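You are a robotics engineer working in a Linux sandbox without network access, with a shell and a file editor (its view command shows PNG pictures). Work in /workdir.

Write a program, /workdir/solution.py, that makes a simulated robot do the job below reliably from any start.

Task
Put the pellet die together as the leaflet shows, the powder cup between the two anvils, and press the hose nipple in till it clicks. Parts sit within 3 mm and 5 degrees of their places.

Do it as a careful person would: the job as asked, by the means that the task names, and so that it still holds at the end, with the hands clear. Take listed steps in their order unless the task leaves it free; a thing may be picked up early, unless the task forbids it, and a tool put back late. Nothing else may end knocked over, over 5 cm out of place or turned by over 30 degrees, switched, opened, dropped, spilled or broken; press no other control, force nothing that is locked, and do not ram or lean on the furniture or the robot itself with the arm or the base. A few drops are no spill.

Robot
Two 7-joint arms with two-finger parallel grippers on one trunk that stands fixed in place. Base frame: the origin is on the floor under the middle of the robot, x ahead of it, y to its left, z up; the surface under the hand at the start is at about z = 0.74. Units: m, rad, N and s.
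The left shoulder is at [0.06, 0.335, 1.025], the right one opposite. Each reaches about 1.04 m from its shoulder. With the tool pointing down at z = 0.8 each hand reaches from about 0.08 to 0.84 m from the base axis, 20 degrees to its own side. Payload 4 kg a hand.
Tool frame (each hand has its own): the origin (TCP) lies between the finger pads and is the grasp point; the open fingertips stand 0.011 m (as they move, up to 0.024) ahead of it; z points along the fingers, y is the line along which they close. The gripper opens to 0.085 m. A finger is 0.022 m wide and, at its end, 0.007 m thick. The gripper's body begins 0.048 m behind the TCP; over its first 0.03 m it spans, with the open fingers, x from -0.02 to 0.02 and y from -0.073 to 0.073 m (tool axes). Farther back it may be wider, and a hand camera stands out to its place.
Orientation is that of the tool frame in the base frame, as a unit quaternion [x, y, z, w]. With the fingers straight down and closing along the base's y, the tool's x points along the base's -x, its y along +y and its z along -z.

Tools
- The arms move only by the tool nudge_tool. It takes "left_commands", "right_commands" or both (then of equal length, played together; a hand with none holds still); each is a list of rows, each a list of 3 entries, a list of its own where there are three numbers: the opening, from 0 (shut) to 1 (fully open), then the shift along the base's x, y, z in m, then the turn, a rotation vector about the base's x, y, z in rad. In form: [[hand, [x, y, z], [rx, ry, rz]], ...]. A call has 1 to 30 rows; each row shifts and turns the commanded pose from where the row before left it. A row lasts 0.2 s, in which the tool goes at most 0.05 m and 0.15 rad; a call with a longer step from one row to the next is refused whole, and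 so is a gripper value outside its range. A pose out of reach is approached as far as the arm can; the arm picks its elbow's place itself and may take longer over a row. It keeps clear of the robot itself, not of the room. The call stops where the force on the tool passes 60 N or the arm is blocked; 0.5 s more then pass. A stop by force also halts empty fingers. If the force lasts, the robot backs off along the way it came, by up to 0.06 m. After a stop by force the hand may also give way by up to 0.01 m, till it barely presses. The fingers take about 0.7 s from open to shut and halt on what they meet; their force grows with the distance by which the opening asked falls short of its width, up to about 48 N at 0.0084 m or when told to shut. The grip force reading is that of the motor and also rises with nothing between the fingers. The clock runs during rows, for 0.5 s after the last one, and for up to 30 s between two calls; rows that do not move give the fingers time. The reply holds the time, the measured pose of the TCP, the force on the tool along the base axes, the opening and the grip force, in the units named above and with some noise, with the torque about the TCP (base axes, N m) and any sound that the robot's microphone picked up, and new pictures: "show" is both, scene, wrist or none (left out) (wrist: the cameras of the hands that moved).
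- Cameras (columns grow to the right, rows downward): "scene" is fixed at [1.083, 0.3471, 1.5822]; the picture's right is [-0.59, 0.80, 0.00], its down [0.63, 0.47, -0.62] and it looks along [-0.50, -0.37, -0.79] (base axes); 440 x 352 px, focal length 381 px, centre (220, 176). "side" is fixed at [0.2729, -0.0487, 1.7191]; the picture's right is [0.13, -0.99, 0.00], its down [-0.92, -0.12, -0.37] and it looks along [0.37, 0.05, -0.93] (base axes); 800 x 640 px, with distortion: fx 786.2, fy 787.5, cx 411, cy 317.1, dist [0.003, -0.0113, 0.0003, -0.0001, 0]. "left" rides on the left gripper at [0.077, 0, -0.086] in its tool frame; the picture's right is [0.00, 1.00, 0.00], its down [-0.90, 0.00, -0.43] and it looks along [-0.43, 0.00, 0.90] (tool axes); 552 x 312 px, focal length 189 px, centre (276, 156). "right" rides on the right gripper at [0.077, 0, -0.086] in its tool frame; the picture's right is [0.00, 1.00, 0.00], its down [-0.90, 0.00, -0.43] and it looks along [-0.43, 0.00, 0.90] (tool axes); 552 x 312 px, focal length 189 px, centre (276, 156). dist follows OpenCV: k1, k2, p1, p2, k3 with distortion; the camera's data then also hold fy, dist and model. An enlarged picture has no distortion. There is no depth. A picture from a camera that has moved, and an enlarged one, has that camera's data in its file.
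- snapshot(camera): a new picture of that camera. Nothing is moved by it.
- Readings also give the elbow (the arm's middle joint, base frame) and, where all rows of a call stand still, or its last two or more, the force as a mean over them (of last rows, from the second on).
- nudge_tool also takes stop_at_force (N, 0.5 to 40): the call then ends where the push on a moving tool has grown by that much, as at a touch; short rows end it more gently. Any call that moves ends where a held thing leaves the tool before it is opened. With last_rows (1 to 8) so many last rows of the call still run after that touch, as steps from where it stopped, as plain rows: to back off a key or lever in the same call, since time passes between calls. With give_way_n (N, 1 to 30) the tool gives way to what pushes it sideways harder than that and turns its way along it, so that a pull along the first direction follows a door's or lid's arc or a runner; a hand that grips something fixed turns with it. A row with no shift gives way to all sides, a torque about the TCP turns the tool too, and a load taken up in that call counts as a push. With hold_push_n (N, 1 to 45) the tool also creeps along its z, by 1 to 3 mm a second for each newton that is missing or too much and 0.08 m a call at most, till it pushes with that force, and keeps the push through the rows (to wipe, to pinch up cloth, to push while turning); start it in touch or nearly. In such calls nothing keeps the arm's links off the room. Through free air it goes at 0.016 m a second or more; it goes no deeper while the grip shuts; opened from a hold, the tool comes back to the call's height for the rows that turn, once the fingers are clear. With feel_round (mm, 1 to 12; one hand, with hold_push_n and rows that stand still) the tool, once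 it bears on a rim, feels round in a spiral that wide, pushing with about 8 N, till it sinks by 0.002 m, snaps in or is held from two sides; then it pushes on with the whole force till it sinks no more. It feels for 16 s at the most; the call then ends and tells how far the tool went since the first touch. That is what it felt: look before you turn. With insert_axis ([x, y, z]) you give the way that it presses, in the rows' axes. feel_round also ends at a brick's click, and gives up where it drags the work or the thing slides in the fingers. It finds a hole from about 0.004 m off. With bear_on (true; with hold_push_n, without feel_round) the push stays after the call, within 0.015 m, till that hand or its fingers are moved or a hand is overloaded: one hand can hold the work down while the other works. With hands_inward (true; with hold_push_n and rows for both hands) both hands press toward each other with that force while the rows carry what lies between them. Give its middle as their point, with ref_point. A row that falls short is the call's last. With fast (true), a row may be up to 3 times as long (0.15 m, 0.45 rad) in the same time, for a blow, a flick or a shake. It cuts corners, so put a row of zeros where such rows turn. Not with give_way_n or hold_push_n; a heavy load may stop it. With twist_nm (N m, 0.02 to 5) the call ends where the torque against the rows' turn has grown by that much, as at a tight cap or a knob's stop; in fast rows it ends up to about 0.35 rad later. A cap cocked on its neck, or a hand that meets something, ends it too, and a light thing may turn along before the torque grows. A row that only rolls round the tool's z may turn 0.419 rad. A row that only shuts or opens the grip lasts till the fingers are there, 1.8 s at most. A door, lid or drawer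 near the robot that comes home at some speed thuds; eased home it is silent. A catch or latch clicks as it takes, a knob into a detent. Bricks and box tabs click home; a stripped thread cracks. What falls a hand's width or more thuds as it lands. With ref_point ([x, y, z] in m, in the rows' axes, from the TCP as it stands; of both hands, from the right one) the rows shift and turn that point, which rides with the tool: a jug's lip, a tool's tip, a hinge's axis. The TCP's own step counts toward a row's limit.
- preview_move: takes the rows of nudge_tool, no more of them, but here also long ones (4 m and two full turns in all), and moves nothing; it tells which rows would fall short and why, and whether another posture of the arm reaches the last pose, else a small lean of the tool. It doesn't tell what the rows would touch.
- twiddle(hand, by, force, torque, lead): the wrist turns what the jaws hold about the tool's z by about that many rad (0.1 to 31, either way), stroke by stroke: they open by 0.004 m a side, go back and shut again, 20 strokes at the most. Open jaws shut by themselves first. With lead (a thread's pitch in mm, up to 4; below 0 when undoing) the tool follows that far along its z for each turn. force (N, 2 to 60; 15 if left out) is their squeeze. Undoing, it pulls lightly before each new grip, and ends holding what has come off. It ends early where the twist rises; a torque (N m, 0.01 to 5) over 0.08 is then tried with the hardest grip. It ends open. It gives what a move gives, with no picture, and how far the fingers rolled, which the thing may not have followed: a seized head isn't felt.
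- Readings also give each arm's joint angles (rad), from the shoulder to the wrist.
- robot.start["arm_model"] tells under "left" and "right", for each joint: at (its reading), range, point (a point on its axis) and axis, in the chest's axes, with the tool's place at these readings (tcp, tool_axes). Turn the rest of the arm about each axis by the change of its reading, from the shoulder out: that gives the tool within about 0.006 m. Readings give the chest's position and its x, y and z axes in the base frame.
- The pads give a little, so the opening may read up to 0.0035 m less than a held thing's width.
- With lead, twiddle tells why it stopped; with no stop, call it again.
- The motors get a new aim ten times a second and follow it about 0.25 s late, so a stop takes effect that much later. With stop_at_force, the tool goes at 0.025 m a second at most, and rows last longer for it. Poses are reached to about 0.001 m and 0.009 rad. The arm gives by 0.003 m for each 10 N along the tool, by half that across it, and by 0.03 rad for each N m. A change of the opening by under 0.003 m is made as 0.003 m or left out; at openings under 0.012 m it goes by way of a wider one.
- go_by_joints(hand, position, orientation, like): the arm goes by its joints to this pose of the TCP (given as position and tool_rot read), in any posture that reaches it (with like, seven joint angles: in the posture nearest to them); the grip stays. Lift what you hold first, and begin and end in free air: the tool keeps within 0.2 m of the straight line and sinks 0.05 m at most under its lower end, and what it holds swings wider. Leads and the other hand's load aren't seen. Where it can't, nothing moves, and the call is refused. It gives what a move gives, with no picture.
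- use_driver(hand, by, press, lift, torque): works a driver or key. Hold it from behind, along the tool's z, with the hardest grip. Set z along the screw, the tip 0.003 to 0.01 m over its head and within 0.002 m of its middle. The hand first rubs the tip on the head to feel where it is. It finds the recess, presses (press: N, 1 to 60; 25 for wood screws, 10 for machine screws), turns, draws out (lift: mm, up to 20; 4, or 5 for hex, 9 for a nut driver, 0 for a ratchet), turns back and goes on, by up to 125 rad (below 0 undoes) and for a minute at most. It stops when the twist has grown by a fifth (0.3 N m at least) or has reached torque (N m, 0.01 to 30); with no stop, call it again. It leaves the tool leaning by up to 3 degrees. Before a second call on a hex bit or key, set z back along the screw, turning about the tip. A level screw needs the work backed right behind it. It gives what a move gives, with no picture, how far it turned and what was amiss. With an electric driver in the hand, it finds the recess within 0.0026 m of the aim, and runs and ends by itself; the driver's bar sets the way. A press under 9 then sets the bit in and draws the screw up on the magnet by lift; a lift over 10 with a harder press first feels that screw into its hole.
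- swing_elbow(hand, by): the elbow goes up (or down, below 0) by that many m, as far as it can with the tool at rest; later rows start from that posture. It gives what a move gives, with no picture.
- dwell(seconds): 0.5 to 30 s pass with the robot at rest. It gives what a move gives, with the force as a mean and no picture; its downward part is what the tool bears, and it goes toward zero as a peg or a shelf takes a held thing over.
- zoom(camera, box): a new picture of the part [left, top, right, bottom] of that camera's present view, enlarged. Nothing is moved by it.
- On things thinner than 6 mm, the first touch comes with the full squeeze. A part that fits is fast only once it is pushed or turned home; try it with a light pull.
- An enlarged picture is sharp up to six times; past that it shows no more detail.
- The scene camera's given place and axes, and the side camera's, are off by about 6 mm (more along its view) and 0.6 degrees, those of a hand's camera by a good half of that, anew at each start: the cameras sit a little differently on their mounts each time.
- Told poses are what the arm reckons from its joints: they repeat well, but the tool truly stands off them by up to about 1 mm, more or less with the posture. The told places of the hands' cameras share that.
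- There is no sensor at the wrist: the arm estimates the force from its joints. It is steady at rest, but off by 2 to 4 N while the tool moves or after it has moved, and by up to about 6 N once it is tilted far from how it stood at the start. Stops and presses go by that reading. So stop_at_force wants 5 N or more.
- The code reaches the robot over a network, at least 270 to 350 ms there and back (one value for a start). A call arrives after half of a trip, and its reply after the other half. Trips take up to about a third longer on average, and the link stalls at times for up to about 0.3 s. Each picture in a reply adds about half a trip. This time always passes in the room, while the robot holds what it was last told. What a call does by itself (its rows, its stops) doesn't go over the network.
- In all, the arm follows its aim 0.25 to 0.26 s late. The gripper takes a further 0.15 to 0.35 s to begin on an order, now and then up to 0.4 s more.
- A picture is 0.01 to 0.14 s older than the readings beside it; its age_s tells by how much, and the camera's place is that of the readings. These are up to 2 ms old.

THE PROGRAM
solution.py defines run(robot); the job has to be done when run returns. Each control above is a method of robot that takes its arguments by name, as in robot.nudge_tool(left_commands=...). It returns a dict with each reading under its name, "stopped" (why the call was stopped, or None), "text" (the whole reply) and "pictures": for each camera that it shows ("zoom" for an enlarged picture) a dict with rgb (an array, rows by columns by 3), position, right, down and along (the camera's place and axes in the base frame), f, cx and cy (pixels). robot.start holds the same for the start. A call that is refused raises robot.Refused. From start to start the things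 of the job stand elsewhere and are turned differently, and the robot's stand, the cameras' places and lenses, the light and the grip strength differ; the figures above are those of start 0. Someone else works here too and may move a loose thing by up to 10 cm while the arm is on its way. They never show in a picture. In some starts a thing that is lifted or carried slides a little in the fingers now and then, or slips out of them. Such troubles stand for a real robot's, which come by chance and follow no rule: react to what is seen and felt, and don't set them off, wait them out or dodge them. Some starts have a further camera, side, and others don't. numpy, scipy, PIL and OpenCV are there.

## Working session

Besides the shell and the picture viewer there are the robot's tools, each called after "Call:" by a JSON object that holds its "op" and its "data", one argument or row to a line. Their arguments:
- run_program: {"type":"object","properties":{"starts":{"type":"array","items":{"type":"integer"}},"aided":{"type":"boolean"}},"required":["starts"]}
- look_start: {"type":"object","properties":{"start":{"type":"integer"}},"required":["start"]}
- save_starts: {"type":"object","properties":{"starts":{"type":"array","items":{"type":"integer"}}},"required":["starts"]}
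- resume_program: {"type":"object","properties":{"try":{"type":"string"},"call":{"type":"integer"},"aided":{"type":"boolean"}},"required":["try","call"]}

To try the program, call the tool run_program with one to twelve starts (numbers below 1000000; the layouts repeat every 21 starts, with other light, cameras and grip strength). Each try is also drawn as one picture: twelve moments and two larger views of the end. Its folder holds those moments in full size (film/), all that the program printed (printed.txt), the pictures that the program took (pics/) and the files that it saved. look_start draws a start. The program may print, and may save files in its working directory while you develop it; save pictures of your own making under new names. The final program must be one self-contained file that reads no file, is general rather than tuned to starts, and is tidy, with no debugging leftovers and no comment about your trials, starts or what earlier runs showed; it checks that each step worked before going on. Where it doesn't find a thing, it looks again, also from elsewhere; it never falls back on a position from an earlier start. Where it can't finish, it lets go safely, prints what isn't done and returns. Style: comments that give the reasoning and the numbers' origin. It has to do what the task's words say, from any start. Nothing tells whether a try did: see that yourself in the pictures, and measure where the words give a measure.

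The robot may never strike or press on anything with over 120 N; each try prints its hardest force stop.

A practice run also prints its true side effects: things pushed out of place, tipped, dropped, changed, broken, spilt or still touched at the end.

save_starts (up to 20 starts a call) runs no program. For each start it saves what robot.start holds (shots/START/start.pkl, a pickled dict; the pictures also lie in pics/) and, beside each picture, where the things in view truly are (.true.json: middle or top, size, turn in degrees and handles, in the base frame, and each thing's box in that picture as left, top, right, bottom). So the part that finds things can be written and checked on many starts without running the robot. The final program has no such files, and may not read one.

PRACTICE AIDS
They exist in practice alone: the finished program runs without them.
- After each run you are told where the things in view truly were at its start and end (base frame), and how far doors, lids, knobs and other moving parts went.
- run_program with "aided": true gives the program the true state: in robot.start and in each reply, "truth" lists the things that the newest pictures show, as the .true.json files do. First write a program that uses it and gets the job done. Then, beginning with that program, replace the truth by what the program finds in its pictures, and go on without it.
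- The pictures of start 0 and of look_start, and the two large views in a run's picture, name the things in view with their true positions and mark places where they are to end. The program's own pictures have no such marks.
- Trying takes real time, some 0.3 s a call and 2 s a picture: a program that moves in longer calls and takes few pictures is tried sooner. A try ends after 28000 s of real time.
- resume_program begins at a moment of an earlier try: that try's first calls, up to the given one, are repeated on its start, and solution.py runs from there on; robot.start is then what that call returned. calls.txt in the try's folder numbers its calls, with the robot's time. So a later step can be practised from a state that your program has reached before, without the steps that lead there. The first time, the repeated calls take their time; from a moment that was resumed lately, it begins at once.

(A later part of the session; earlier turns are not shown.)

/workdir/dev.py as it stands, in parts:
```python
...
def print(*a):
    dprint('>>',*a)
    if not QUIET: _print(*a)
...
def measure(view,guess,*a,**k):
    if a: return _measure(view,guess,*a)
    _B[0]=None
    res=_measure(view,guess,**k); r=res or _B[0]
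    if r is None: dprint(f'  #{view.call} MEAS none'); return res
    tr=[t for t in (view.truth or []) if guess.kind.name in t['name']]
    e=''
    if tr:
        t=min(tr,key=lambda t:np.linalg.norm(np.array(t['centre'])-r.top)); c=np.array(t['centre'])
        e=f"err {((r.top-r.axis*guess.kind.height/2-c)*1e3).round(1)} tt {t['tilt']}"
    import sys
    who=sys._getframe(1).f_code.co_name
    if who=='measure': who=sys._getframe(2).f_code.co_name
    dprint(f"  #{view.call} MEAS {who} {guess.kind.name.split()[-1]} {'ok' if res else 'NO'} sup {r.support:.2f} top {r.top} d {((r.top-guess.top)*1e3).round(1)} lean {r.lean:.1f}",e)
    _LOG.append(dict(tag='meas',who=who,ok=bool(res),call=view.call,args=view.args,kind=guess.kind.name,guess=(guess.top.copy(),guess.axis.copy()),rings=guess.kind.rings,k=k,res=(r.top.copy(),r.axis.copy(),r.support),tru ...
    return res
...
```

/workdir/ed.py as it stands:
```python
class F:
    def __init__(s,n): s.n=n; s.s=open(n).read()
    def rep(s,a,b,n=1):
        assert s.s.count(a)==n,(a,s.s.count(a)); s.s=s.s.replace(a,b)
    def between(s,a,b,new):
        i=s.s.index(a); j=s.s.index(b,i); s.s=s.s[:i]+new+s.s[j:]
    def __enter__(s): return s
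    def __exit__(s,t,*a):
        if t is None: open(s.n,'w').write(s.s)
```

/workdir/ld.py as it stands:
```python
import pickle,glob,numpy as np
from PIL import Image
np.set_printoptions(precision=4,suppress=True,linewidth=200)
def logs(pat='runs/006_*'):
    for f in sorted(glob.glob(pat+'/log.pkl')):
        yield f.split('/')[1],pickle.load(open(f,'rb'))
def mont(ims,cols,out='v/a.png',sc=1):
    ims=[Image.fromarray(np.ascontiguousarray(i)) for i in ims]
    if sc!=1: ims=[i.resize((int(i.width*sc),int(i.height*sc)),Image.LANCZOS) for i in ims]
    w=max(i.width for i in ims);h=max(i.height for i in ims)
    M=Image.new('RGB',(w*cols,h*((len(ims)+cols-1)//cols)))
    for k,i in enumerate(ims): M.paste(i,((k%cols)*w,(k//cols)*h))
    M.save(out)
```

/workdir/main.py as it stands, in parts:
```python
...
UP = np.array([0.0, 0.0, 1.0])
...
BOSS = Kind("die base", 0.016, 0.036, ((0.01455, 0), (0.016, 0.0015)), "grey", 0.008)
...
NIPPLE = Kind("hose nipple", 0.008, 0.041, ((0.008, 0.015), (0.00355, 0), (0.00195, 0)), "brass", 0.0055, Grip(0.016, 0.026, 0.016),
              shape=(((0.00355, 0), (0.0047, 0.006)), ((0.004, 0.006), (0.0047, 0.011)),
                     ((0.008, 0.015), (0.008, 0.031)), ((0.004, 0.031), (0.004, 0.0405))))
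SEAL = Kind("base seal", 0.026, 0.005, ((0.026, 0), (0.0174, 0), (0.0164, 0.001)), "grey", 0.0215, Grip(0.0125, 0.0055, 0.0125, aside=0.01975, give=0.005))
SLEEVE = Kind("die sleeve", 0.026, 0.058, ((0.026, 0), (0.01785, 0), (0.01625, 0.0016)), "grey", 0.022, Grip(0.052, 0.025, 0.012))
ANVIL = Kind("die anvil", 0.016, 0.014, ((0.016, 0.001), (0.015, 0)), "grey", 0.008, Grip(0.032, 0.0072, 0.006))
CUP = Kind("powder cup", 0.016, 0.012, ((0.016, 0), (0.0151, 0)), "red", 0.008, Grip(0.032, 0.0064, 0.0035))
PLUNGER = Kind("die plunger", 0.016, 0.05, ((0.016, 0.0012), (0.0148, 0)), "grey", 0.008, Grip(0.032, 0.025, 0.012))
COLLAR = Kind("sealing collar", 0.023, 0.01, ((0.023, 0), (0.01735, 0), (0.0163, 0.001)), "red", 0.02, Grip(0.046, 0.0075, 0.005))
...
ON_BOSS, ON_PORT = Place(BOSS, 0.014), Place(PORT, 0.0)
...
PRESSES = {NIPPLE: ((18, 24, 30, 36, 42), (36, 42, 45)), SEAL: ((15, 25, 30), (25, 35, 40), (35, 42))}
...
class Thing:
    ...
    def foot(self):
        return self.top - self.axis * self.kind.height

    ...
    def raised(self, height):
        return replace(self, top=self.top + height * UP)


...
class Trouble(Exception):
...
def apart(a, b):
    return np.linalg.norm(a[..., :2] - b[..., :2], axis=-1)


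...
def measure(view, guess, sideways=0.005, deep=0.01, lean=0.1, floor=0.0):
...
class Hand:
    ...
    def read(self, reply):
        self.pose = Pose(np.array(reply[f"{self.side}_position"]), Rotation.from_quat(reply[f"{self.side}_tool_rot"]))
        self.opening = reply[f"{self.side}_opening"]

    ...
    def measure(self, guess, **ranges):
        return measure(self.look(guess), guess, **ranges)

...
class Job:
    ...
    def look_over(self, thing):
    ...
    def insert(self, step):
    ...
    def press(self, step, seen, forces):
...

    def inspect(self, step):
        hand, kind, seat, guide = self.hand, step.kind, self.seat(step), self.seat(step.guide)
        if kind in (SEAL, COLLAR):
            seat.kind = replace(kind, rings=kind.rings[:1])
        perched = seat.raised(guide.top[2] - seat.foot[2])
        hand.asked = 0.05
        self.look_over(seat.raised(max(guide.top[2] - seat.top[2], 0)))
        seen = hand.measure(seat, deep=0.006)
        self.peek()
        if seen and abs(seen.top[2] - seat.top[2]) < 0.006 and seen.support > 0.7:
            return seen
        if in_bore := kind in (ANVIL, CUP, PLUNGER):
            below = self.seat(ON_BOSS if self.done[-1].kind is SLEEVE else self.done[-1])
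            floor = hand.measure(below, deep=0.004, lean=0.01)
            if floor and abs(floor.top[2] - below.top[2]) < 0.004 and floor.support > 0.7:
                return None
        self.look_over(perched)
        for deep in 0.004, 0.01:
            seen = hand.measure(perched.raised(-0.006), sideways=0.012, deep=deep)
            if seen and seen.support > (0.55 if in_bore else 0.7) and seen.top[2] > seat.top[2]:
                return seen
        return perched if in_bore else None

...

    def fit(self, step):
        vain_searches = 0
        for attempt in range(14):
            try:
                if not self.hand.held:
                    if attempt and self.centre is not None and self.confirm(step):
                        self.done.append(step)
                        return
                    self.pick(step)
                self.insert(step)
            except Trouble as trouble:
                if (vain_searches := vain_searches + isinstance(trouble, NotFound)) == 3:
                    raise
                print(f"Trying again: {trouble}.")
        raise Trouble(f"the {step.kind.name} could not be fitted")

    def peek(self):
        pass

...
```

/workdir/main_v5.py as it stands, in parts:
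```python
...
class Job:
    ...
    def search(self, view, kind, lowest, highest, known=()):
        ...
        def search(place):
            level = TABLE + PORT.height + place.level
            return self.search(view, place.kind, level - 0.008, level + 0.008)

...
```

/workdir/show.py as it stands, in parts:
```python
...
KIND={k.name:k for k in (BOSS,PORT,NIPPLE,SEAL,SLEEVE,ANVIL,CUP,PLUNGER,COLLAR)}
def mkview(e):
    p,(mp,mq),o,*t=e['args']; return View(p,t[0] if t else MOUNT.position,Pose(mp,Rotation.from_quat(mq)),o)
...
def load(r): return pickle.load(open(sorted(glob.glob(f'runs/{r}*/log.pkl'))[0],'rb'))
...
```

```bash
cd /workdir && python3 - <<'E'
import glob,re,numpy as np
out=[];n=0
for f in sorted(glob.glob('runs/02[1-9]*/log.txt')+glob.glob('runs/03*/log.txt')):
    prev=None;plan=None
    for l in open(f):
        if l.startswith('PLAN'): plan=l.split()[2]
        m=re.search(r'#(\d+) MEAS _?insert (\w+) (\w+) sup (\S+) top \[(.*?)\] d \[(.*?)\]',l)
        if m:
            d=np.array(m[6].split(),float); n+=1
            if np.hypot(*d[:2])>3.5 or m[3]!='ok': out.append((f[5:17],m[1],'after',prev,m[2],m[3],d.tolist()))
            prev=plan
print(n)
for o in out: print(*o)
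E
```

```text
545
023_start77/ 37 after None port ok [4.1, 1.0, 0.9]
023_start80/ 34 after None port ok [-4.3, -0.8, -0.4]
023_start80/ 139 after anvil sleeve ok [-3.7, 0.4, 0.3]
027_start2/l 164 after None port NO [-0.2, -0.3, 0.0]
027_start8/l 45 after None port ok [3.4, 1.2, 0.2]
028_start86/ 33 after None port ok [-2.0, 4.7, -0.3]
028_start86/ 70 after nipple base ok [1.3, -3.8, 0.0]
028_start87/ 71 after None port ok [-4.1, 3.7, -0.1]
028_start87/ 105 after nipple base ok [2.7, -3.3, 1.3]
029_start44/ 83 after nipple base NO [0.0, 0.0, -0.0]
029_start44/ 475 after seal base NO [0.0, -0.0, 0.1]
029_start44/ 492 after seal base NO [-0.1, 0.0, 0.1]
029_start44/ 509 after seal base NO [-0.0, 0.2, 0.4]
029_start44/ 565 after seal base NO [-0.0, 0.2, 0.1]
029_start44/ 582 after seal base NO [0.1, -0.0, 1.0]
033_start108 31 after None port ok [-2.0, 3.6, 0.4]
033_start108 67 after nipple base ok [1.0, -3.8, -0.7]
034_start97/ 242 after anvil sleeve NO [-0.7, -0.0, 6.6]
034_start97/ 294 after anvil sleeve NO [-0.4, -0.0, 6.0]
034_start97/ 309 after anvil sleeve NO [-0.5, -0.4, 4.0]
034_start97/ 400 after anvil sleeve NO [-0.4, -0.7, 6.5]
034_start99/ 327 after anvil sleeve NO [1.3, 0.8, 0.4]
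034_start99/ 342 after anvil sleeve NO [-0.1, -0.3, -0.1]
034_start99/ 357 after anvil sleeve NO [-0.0, 0.0, 0.0]
035_start104 140 after sleeve sleeve ok [-1.0, -6.0, 0.2]
035_start104 199 after anvil sleeve ok [-1.2, -6.3, -0.1]
```

```bash
cd /workdir && python3 - <<'E'
import glob,re,numpy as np,collections
R=collections.defaultdict(list)
for f in sorted(glob.glob('runs/02[1-9]*/log.txt')+glob.glob('runs/03*/log.txt')):
    L=open(f).read().split('\n')
    for i,l in enumerate(L[:-1]):
        m=re.search(r'#(\d+) MEAS inspect (\w+) (\w+) sup (\S+) top \[(.*?)\] d \[(.*?)\] lean (\S+) ?(err \[(.*?)\])?',l)
        if m and 'PEEK' in L[i+1]:
            top=np.array(m[5].split(),float); d=np.array(m[6].split(),float)
            zs=[float(x) for x in re.findall(r"\[\S+, \S+, (\S+)\]",L[i+1])]
            H=dict(anvil=14,cup=12,plunger=50,collar=10,seal=5,sleeve=58,nipple=41)[m[2]]/1e3
            seatz=top[2]-d[2]/1e3
            there=any(abs(z+H/2-seatz)<0.003 for z in zs)
            R[m[2],there].append((float(m[4]),d[2],f[5:17],m[1]))
for k in sorted(R):
    v=sorted(R[k]); s=np.array([x[0] for x in v]); dz=np.array([x[1] for x in v])
    print(k,len(v),np.percentile(s,[0,5,50,95,100]).round(2),np.percentile(dz,[0,50,100]).round(1),[tuple(map(str,x)) for x in (v[:3] if k[1] else v[-3:])])
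E
```

```text
('anvil', False) 93 [0.12 0.15 0.55 0.91 0.93] [-12.9  -1.6  10.2] [('0.92', '-11.8', '034_start101', '251'), ('0.93', '-12.7', '035_start97/', '174'), ('0.93', '-11.9', '028_start87/', '197')]
('anvil', True) 122 [0.46 0.79 0.96 1.   1.  ] [-1.  -0.   9.1] [('0.46', '9.1', '033_start104', '1754'), ('0.5', '3.5', '033_start104', '1604'), ('0.5', '3.6', '033_start104', '1455')]
('collar', False) 15 [0.32 0.8  1.   1.   1.  ] [-1.5 11.9 12.8] [('1.0', '12.2', '023_start82/', '218'), ('1.0', '12.2', '023_start82/', '229'), ('1.0', '12.8', '021_start64/', '263')]
('collar', True) 53 [0.98 1.   1.   1.   1.  ] [-0.7  0.   0.3] [('0.98', '0.1', '035_start104', '293'), ('1.0', '-0.7', '028_start90/', '288'), ('1.0', '-0.6', '033_start100', '246')]
('cup', False) 47 [0.34 0.49 0.78 1.   1.  ] [-13.6 -12.5  14.6] [('1.0', '-13.0', '027_start5/l', '226'), ('1.0', '-12.7', '026_start1/l', '286'), ('1.0', '-12.3', '026_start1/l', '256')]
('cup', True) 57 [0.86 0.89 0.93 0.97 1.  ] [0.2 0.6 1.3] [('0.86', '0.6', '035_start101', '260'), ('0.88', '0.8', '023_start65/', '151'), ('0.88', '0.9', '023_start82/', '155')]
('nipple', False) 30 [0.06 0.15 0.75 1.   1.  ] [-15.5   4.6  21.8] [('1.0', '4.6', '021_start65/', '135'), ('1.0', '4.6', '021_start65/', '84'), ('1.0', '4.6', '021_start65/', '91')]
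('nipple', True) 155 [0.9  0.93 0.97 0.99 1.  ] [-0.1  1.8  3.1] [('0.9', '0.6', '034_start104', '50'), ('0.92', '0.8', '021_start72/', '52'), ('0.92', '1.2', '021_start73/', '59')]
('plunger', False) 28 [0.5  0.5  0.52 0.57 0.64] [-9.9 -8.6 -7.1] [('0.57', '-8.3', '027_start1/l', '315'), ('0.57', '-8.1', '027_start1/l', '236'), ('0.64', '-7.1', '027_start2/l', '813')]
('plunger', True) 53 [0.92 0.94 0.97 0.99 0.99] [-1.2 -0.5 -0.1] [('0.92', '-0.8', '035_start97/', '223'), ('0.92', '-0.2', '021_start68/', '254'), ('0.93', '-0.4', '021_start72/', '232')]
('seal', False) 152 [0.   0.01 0.91 0.97 0.99] [-9.1  9.  13.6] [('0.98', '10.1', '027_start5/l', '160'), ('0.98', '10.2', '021_start66/', '103'), ('0.99', '8.9', '023_start81/', '75')]
('seal', True) 75 [0.8  0.89 0.94 0.96 0.97] [-1.4 -0.1  1.5] [('0.8', '-0.6', '033_start102', '261'), ('0.85', '-0.6', '035_start104', '107'), ('0.89', '-1.0', '029_start89/', '105')]
('sleeve', False) 20 [0.17 0.18 0.32 0.35 0.37] [-8.3  6.8  7.5] [('0.33', '7.2', '027_start7/l', '154'), ('0.35', '6.9', '027_start9/l', '117'), ('0.37', '7.1', '021_start68/', '116')]
('sleeve', True) 67 [0.9  0.94 0.98 0.99 1.  ] [-0.8  0.   0.9] [('0.9', '0.7', '027_start1/l', '121'), ('0.91', '-0.8', '023_start66/', '125'), ('0.92', '-0.4', '033_start102', '296')]
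```

```bash
cd /workdir && python3 - <<'E'
import glob,re,numpy as np,collections
R=collections.defaultdict(list)
for f in sorted(glob.glob('runs/02[1-9]*/log.txt')+glob.glob('runs/03*/log.txt')):
    L=open(f).read().split('\n')
    for i,l in enumerate(L[:-1]):
        m=re.search(r'#(\d+) MEAS inspect (\w+) (\w+) sup (\S+) top \[(.*?)\] d \[(.*?)\] lean (\S+) ?(err \[(.*?)\])?',l)
        if m and 'PEEK' in L[i+1]:
            top=np.array(m[5].split(),float); d=np.array(m[6].split(),float)
            zs=[float(x) for x in re.findall(r"\[\S+, \S+, (\S+)\]",L[i+1])]
            H=dict(anvil=14,cup=12,plunger=50,collar=10,seal=5,sleeve=58,nipple=41)[m[2]]/1e3
            seatz=top[2]-d[2]/1e3
            there=any(abs(z+H/2-seatz)<0.003 for z in zs)
            if abs(d[2])<6 and m[2] in('anvil','cup','plunger'): R[m[2],there].append((float(m[4]),float(d[2]),float(m[7]),round(seatz,3).item(),f[5:17],m[1]))
for k in sorted(R):
    v=sorted(R[k])
    print(k,len(v)); print('   ',*(v[:14] if k[1] else v[-14:]),sep='\n    ')
E
```

```text
('anvil', False) 44
   
    (0.6, -1.7, 6.9, 0.79, '027_start1/l', '133')
    (0.61, -2.5, 3.7, 0.79, '033_start97/', '129')
    (0.61, -0.3, 5.5, 0.79, '023_start77/', '144')
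    (0.62, -1.8, 6.7, 0.79, '028_start96/', '114')
    (0.62, -1.5, 6.9, 0.79, '028_start93/', '118')
    (0.63, -3.1, 0.9, 0.815, '033_start105', '153')
    (0.63, -1.8, 4.5, 0.79, '027_start8/l', '194')
    (0.63, -1.2, 6.1, 0.789, '027_start4/l', '301')
    (0.64, -3.3, 2.0, 0.816, '034_start104', '285')
    (0.64, -3.3, 2.2, 0.815, '034_start101', '264')
    (0.64, -2.6, 5.0, 0.789, '034_start101', '118')
    (0.65, -2.6, 4.4, 0.815, '034_start101', '196')
    (0.65, -1.7, 7.1, 0.79, '027_start9/l', '195')
    (0.66, -1.3, 7.6, 0.79, '027_start6/l', '199')
('anvil', True) 121
   
    (0.5, 3.5, 0.5, 0.79, '033_start104', '1604')
    (0.5, 3.6, 0.5, 0.79, '033_start104', '1455')
    (0.5, 3.7, 0.4, 0.79, '033_start104', '1908')
    (0.73, 0.1, 4.5, 0.815, '033_start107', '201')
    (0.78, -0.0, 4.4, 0.816, '028_start90/', '182')
    (0.79, -0.6, 3.2, 0.816, '034_start104', '373')
    (0.79, -0.1, 3.5, 0.816, '021_start68/', '216')
    (0.8, 0.3, 5.3, 0.816, '028_start94/', '169')
    (0.81, -0.2, 3.0, 0.816, '021_start67/', '186')
    (0.81, 0.1, 4.8, 0.816, '028_start92/', '178')
    (0.83, -0.1, 2.3, 0.815, '033_start102', '376')
    (0.83, 0.0, 3.1, 0.789, '033_start107', '159')
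    (0.84, -0.2, 2.3, 0.789, '023_start82/', '134')
    (0.84, -0.1, 4.4, 0.815, '035_start101', '277')
('cup', True) 57
   
    (0.86, 0.6, 3.0, 0.801, '035_start101', '260')
    (0.88, 0.8, 3.1, 0.802, '023_start65/', '151')
    (0.88, 0.9, 2.5, 0.801, '023_start82/', '155')
    (0.89, 0.5, 2.2, 0.801, '034_start101', '186')
    (0.89, 0.8, 3.4, 0.801, '033_start102', '336')
    (0.9, 0.6, 0.3, 0.802, '028_start88/', '142')
    (0.9, 0.6, 0.7, 0.802, '026_start0/l', '272')
    (0.9, 0.9, 0.8, 0.802, '033_start99/', '164')
    (0.91, 0.3, 3.1, 0.801, '027_start2/l', '308')
    (0.91, 0.5, 0.7, 0.802, '027_start9/l', '547')
    (0.91, 0.5, 2.6, 0.802, '021_start74/', '157')
    (0.91, 0.6, 1.7, 0.802, '028_start94/', '149')
    (0.91, 0.8, 0.7, 0.803, '023_start77/', '182')
    (0.92, 0.4, 0.6, 0.802, '035_start104', '236')
('plunger', True) 53
   
    (0.92, -0.8, 1.8, 0.866, '035_start97/', '223')
    (0.92, -0.2, 2.4, 0.866, '021_start68/', '254')
    (0.93, -0.4, 2.2, 0.866, '021_start72/', '232')
    (0.94, -1.2, 2.5, 0.866, '035_start104', '272')
    (0.94, -0.7, 0.6, 0.866, '023_start76/', '198')
    (0.94, -0.3, 2.7, 0.866, '021_start67/', '207')
    (0.95, -0.5, 1.6, 0.865, '033_start102', '396')
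    (0.95, -0.5, 2.1, 0.866, '028_start92/', '197')
    (0.95, -0.4, 1.7, 0.866, '033_start98/', '209')
    (0.95, -0.4, 1.9, 0.866, '021_start71/', '285')
    (0.95, -0.3, 1.3, 0.866, '033_start103', '282')
    (0.96, -1.1, 2.2, 0.866, '021_start69/', '198')
    (0.96, -0.7, 1.1, 0.866, '027_start9/l', '588')
    (0.96, -0.6, 0.3, 0.865, '033_start105', '201')
```

```bash
cd /workdir && cat > t12.py <<'E'
from show import *
import main,re,sys
from multiprocessing import Pool
def work(f):
    out=[]
    try: L=pickle.load(open(f,'rb'))
    except Exception: return out
    seen=set()
    for i,e in enumerate(L):
        if e['tag']=='meas' and e['who']=='inspect' and e['k']==dict(deep=0.006) and e['kind'] in('die anvil','powder cup') and len(e['args'])>3:
            g=Thing(KIND[e['kind']],*e['guess']); v=mkview(e)
            lv=g.top[2]-0.762
            bk,bl=(BOSS,0.014) if lv<0.034 else (ANVIL,0.012) if lv<0.047 else (CUP,0.014)
            zs=[t['centre'][2] for t in e['truth'] if e['kind'] in t['name'] and np.hypot(*(np.array(t['centre'][:2])-g.top[:2]))<0.02]
            there=any(abs(z+g.kind.height/2-g.top[2])<0.003 for z in zs)
            blocked=any(t['centre'][2]>g.top[2] and ('anvil' in t['name'] or 'cup' in t['name']) for t in e['truth'])
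            key=(round(lv,2),there,blocked)
            if key in seen: continue
            seen.add(key)
            fl=measure(v,Thing(bk,g.top-bl*UP,UP),deep=0.004,lean=0.01)
            out.append((bk.name,there,blocked,e['res'][2] if abs(e['res'][0][2]-g.top[2])<0.006 else 0,fl.support if fl else 0,(fl.top[2]-g.top[2]+bl)*1e3 if fl else 99,f[5:17],e['call']))
    return out
fs=sorted(glob.glob('runs/02[1-9]*/log.pkl')+glob.glob('runs/03*/log.pkl'))
with Pool(2) as p: R=sum(p.map(work,fs),[])
pickle.dump(R,open('t12.pkl','wb'))
import collections
G=collections.defaultdict(list)
for r in R: G[r[:3]].append(r[3:])
for k in sorted(G):
    v=G[k]; s=np.array([x[0] for x in v]); f=np.array([x[1]*(abs(x[2])<4) for x in v])
    print(k,len(v),'seat',np.percentile(s,[0,50,100]).round(2),'floor',np.percentile(f,[0,10,50,90,100]).round(2),'seat-floor',np.percentile(s-f,[0,50,100]).round(2))
E
timeout 570 python3 t12.py
```

```text
('die anvil', False, False) 13 seat [0. 0. 0.] floor [0.94 0.95 0.98 1.   1.  ] seat-floor [-1.   -0.98 -0.94]
('die anvil', False, True) 2 seat [0. 0. 0.] floor [0. 0. 0. 0. 0.] seat-floor [0. 0. 0.]
('die anvil', True, False) 48 seat [0.86 0.93 1.  ] floor [0. 0. 0. 0. 0.] seat-floor [0.86 0.93 1.  ]
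('die base', False, False) 16 seat [0.   0.59 0.66] floor [0.85 0.85 0.88 0.9  0.96] seat-floor [-0.9  -0.29 -0.2 ]
('die base', False, True) 8 seat [0.   0.   0.18] floor [0. 0. 0. 0. 0.] seat-floor [0.   0.   0.18]
('die base', True, False) 51 seat [0.83 0.99 1.  ] floor [0. 0. 0. 0. 0.] seat-floor [0.83 0.99 1.  ]
('die base', True, True) 1 seat [0.5 0.5 0.5] floor [0. 0. 0. 0. 0.] seat-floor [0.5 0.5 0.5]
('powder cup', False, False) 11 seat [0.   0.   0.65] floor [0.89 0.93 0.96 0.97 0.99] seat-floor [-0.99 -0.95 -0.32]
('powder cup', False, True) 1 seat [0. 0. 0.] floor [0. 0. 0. 0. 0.] seat-floor [0. 0. 0.]
('powder cup', True, False) 47 seat [0.73 0.92 0.99] floor [0.   0.   0.   0.57 0.61] seat-floor [0.29 0.81 0.97]
```

```bash
cd /workdir && python3 - <<'E'
from ed import F
with F('main.py') as f:
    f.between("    def inspect(self, step):","    def fit(self, step):",'''    def at_level(self, seat, tolerance, lean):
        seen = self.hand.measure(seat, sideways=0.008, deep=tolerance, lean=lean)
        return seen if seen and abs(seen.top[2] - seat.top[2]) < tolerance else None

    def inspect(self, step):
        hand, kind, seat, guide = self.hand, step.kind, self.seat(step), self.seat(step.guide)
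        if kind in (SEAL, COLLAR):
            seat.kind = replace(kind, rings=kind.rings[:1])
        hand.asked = 0.05
        self.look_over(seat.raised(max(guide.top[2] - seat.top[2], 0)))
        seen = self.at_level(seat, 0.006, lean=0.1)
        self.peek()
        if in_bore := kind in (ANVIL, CUP, PLUNGER):
            floor = self.at_level(self.seat(ON_BOSS if self.done[-1].kind is SLEEVE else self.done[-1]), 0.004, lean=0.01)
            if floor and floor.support > (seen.support if seen else 0.7):
                return None
        enough = 0.55 if in_bore else 0.7
        if seen and seen.support > enough:
            return seen
        perched = seat.raised(guide.top[2] - seat.foot[2])
        self.look_over(perched)
        for deep in 0.004, 0.01:
            seen = hand.measure(perched.raised(-0.006), sideways=0.012, deep=deep)
            if seen and seen.support > enough and seen.top[2] > seat.top[2]:
                return seen
        return perched if in_bore else None

    def confirm(self, step):
        kind, seat = step.kind, self.seat(step)
        for forces in PRESSES.get(kind, ((8,), (15,))) + ((),):
            seen = self.inspect(step)
            if not seen:
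                return False
            high = seen.top[2] - seat.top[2]
            if high < 0.003 and self.clicked if kind is NIPPLE else high < (0.002 if forces else 0.003):
                return True
            entered = seen.foot[2] < self.seat(step.guide).top[2] - 0.001
            if apart(seen.top, seat.top) > (0.006 if entered else 0.002):
                self.loose.insert(0, replace(seen, kind=kind))
                return False
            if forces:
                self.press(step, seen, forces)
        raise Trouble(f"the {kind.name} does not go home")

''')
with F('dev.py') as f:
    f.rep("    if who=='measure': who=sys._getframe(2).f_code.co_name\n","    if who=='measure': who=sys._getframe(2).f_code.co_name\n    if who=='at_level': who='inspect'\n")
with F('t12.py') as f:
    f.rep("deep=0.004,lean=0.01)","sideways=0.008,deep=0.004,lean=0.01); se=measure(v,g,sideways=0.008,deep=0.006)")
    f.rep("e['res'][2] if abs(e['res'][0][2]-g.top[2])<0.006 else 0","se.support if se and abs(se.top[2]-g.top[2])<0.006 else 0")
E
timeout 570 python3 t12.py
```

```text
('die anvil', False, False) 13 seat [0. 0. 0.] floor [0.94 0.95 0.98 1.   1.  ] seat-floor [-1.   -0.98 -0.94]
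('die anvil', False, True) 2 seat [0. 0. 0.] floor [0. 0. 0. 0. 0.] seat-floor [0. 0. 0.]
('die anvil', True, False) 48 seat [0.86 0.93 1.  ] floor [0. 0. 0. 0. 0.] seat-floor [0.86 0.93 1.  ]
('die base', False, False) 16 seat [0.   0.59 0.66] floor [0.85 0.85 0.88 0.9  0.96] seat-floor [-0.9  -0.29 -0.2 ]
('die base', False, True) 8 seat [0. 0. 0.] floor [0. 0. 0. 0. 0.] seat-floor [0. 0. 0.]
('die base', True, False) 51 seat [0.83 0.99 1.  ] floor [0. 0. 0. 0. 0.] seat-floor [0.83 0.99 1.  ]
('die base', True, True) 1 seat [0. 0. 0.] floor [0. 0. 0. 0. 0.] seat-floor [0. 0. 0.]
('powder cup', False, False) 11 seat [0.   0.   0.65] floor [0.89 0.93 0.96 0.97 0.99] seat-floor [-0.99 -0.95 -0.32]
('powder cup', False, True) 1 seat [0. 0. 0.] floor [0. 0. 0. 0. 0.] seat-floor [0. 0. 0.]
('powder cup', True, False) 47 seat [0.73 0.92 0.99] floor [0.   0.   0.   0.57 0.61] seat-floor [0.29 0.81 0.97]
```

```bash
cd /workdir && ls -t v | head -50; ls runs | head -20; ls runs/001*/pics runs/002*/pics 2>/dev/null | head -60
```

```text
a.png
b.png
003_start4
004_start4
005_start4
006_start42
006_start43
006_start44
006_start45
006_start46
006_start47
006_start48
006_start49
006_start50
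006_start51
006_start52
007_start4
008_start4
009_start4
010_start4
011_start4
012_start4
```

View /workdir/start0/pics/000_side.png

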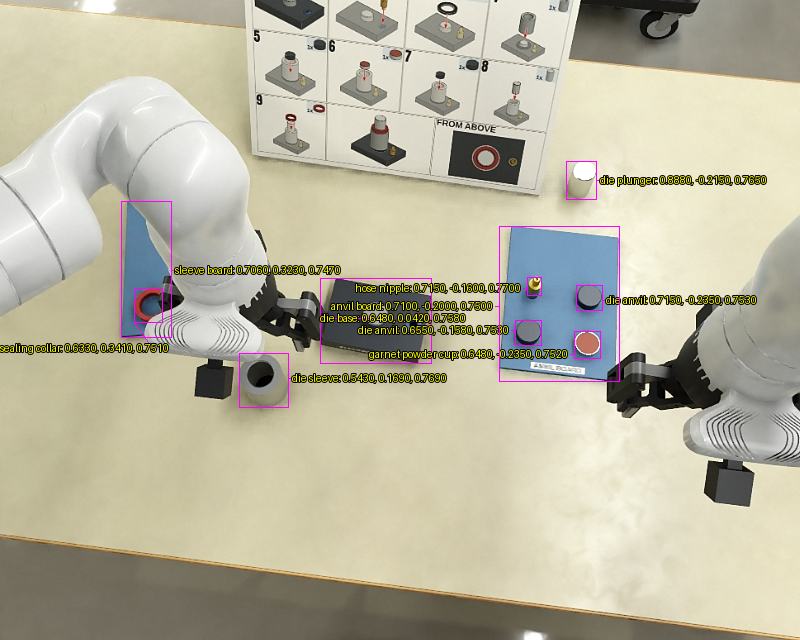

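```bash
cd /workdir && python3 - <<'E'
import glob,cv2,numpy as np
fs=[f for s in range(21) for f in glob.glob(f'shots/{s}/pics/*side.png')]
print(len(fs),[f.split('/')[1] for f in fs])
ims=[cv2.imread(f)[:320,100:700] for f in fs][:12]
while len(ims)%3: ims.append(ims[0]*0)
cv2.imwrite('v/b.png',np.vstack([np.hstack(ims[i:i+3]) for i in range(0,len(ims),3)]))
E
```

```text
21 ['0', '1', '2', '3', '4', '5', '6', '7', '8', '9', '10', '11', '12', '13', '14', '15', '16', '17', '18', '19', '20']
```

View /workdir/v/b.png

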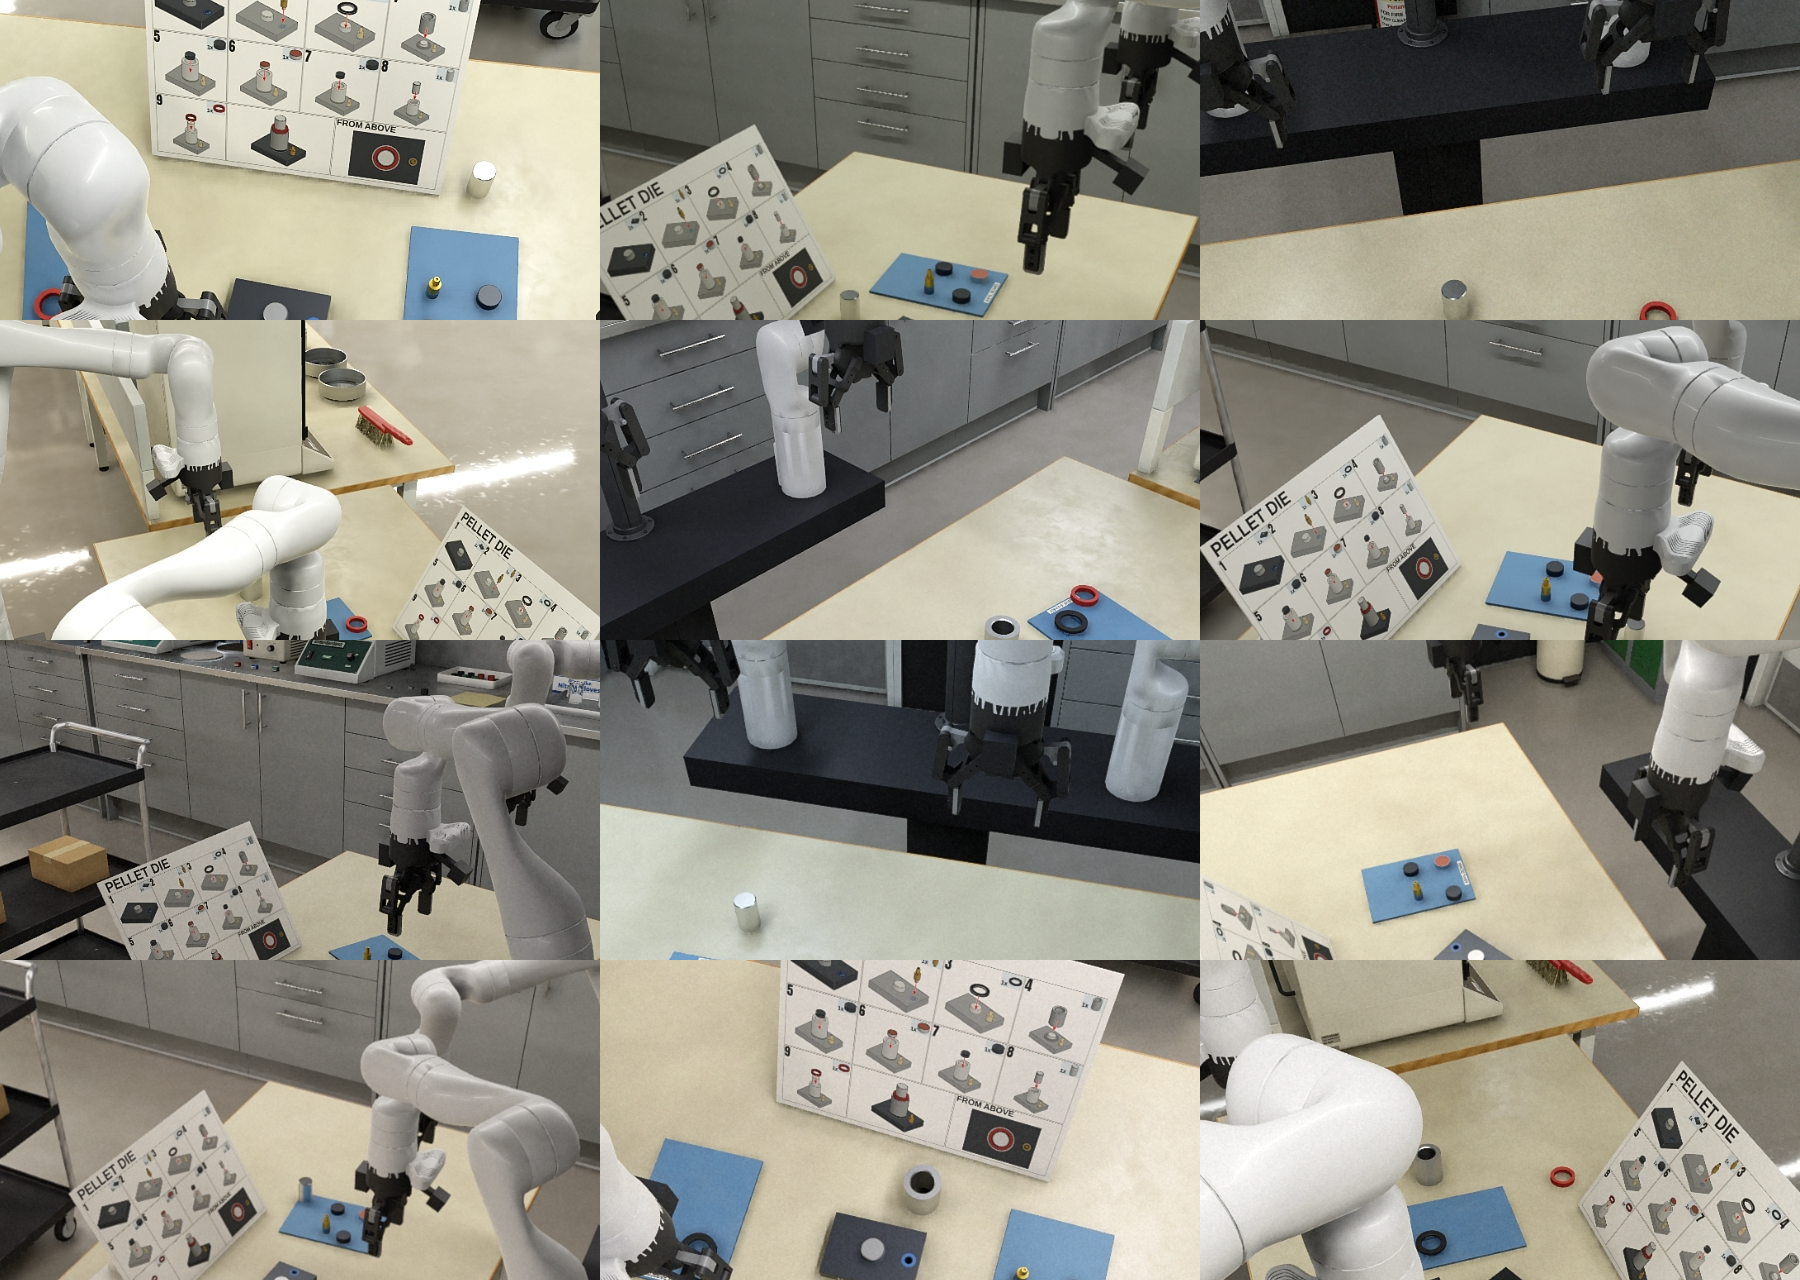

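```bash
cd /workdir && cat main.py dev.py > solution.py && python3 -c "import solution" && cat > chk.py <<'E'
import sys,glob,re,numpy as np
# final truth of each try of a run, from the run's own report when saved
for d in sorted(glob.glob(f'runs/{sys.argv[1]}*')):
    print(d, open(d+'/printed.txt').read()[:300].replace('\n',' | '))
E
```

```text
(no output)
```

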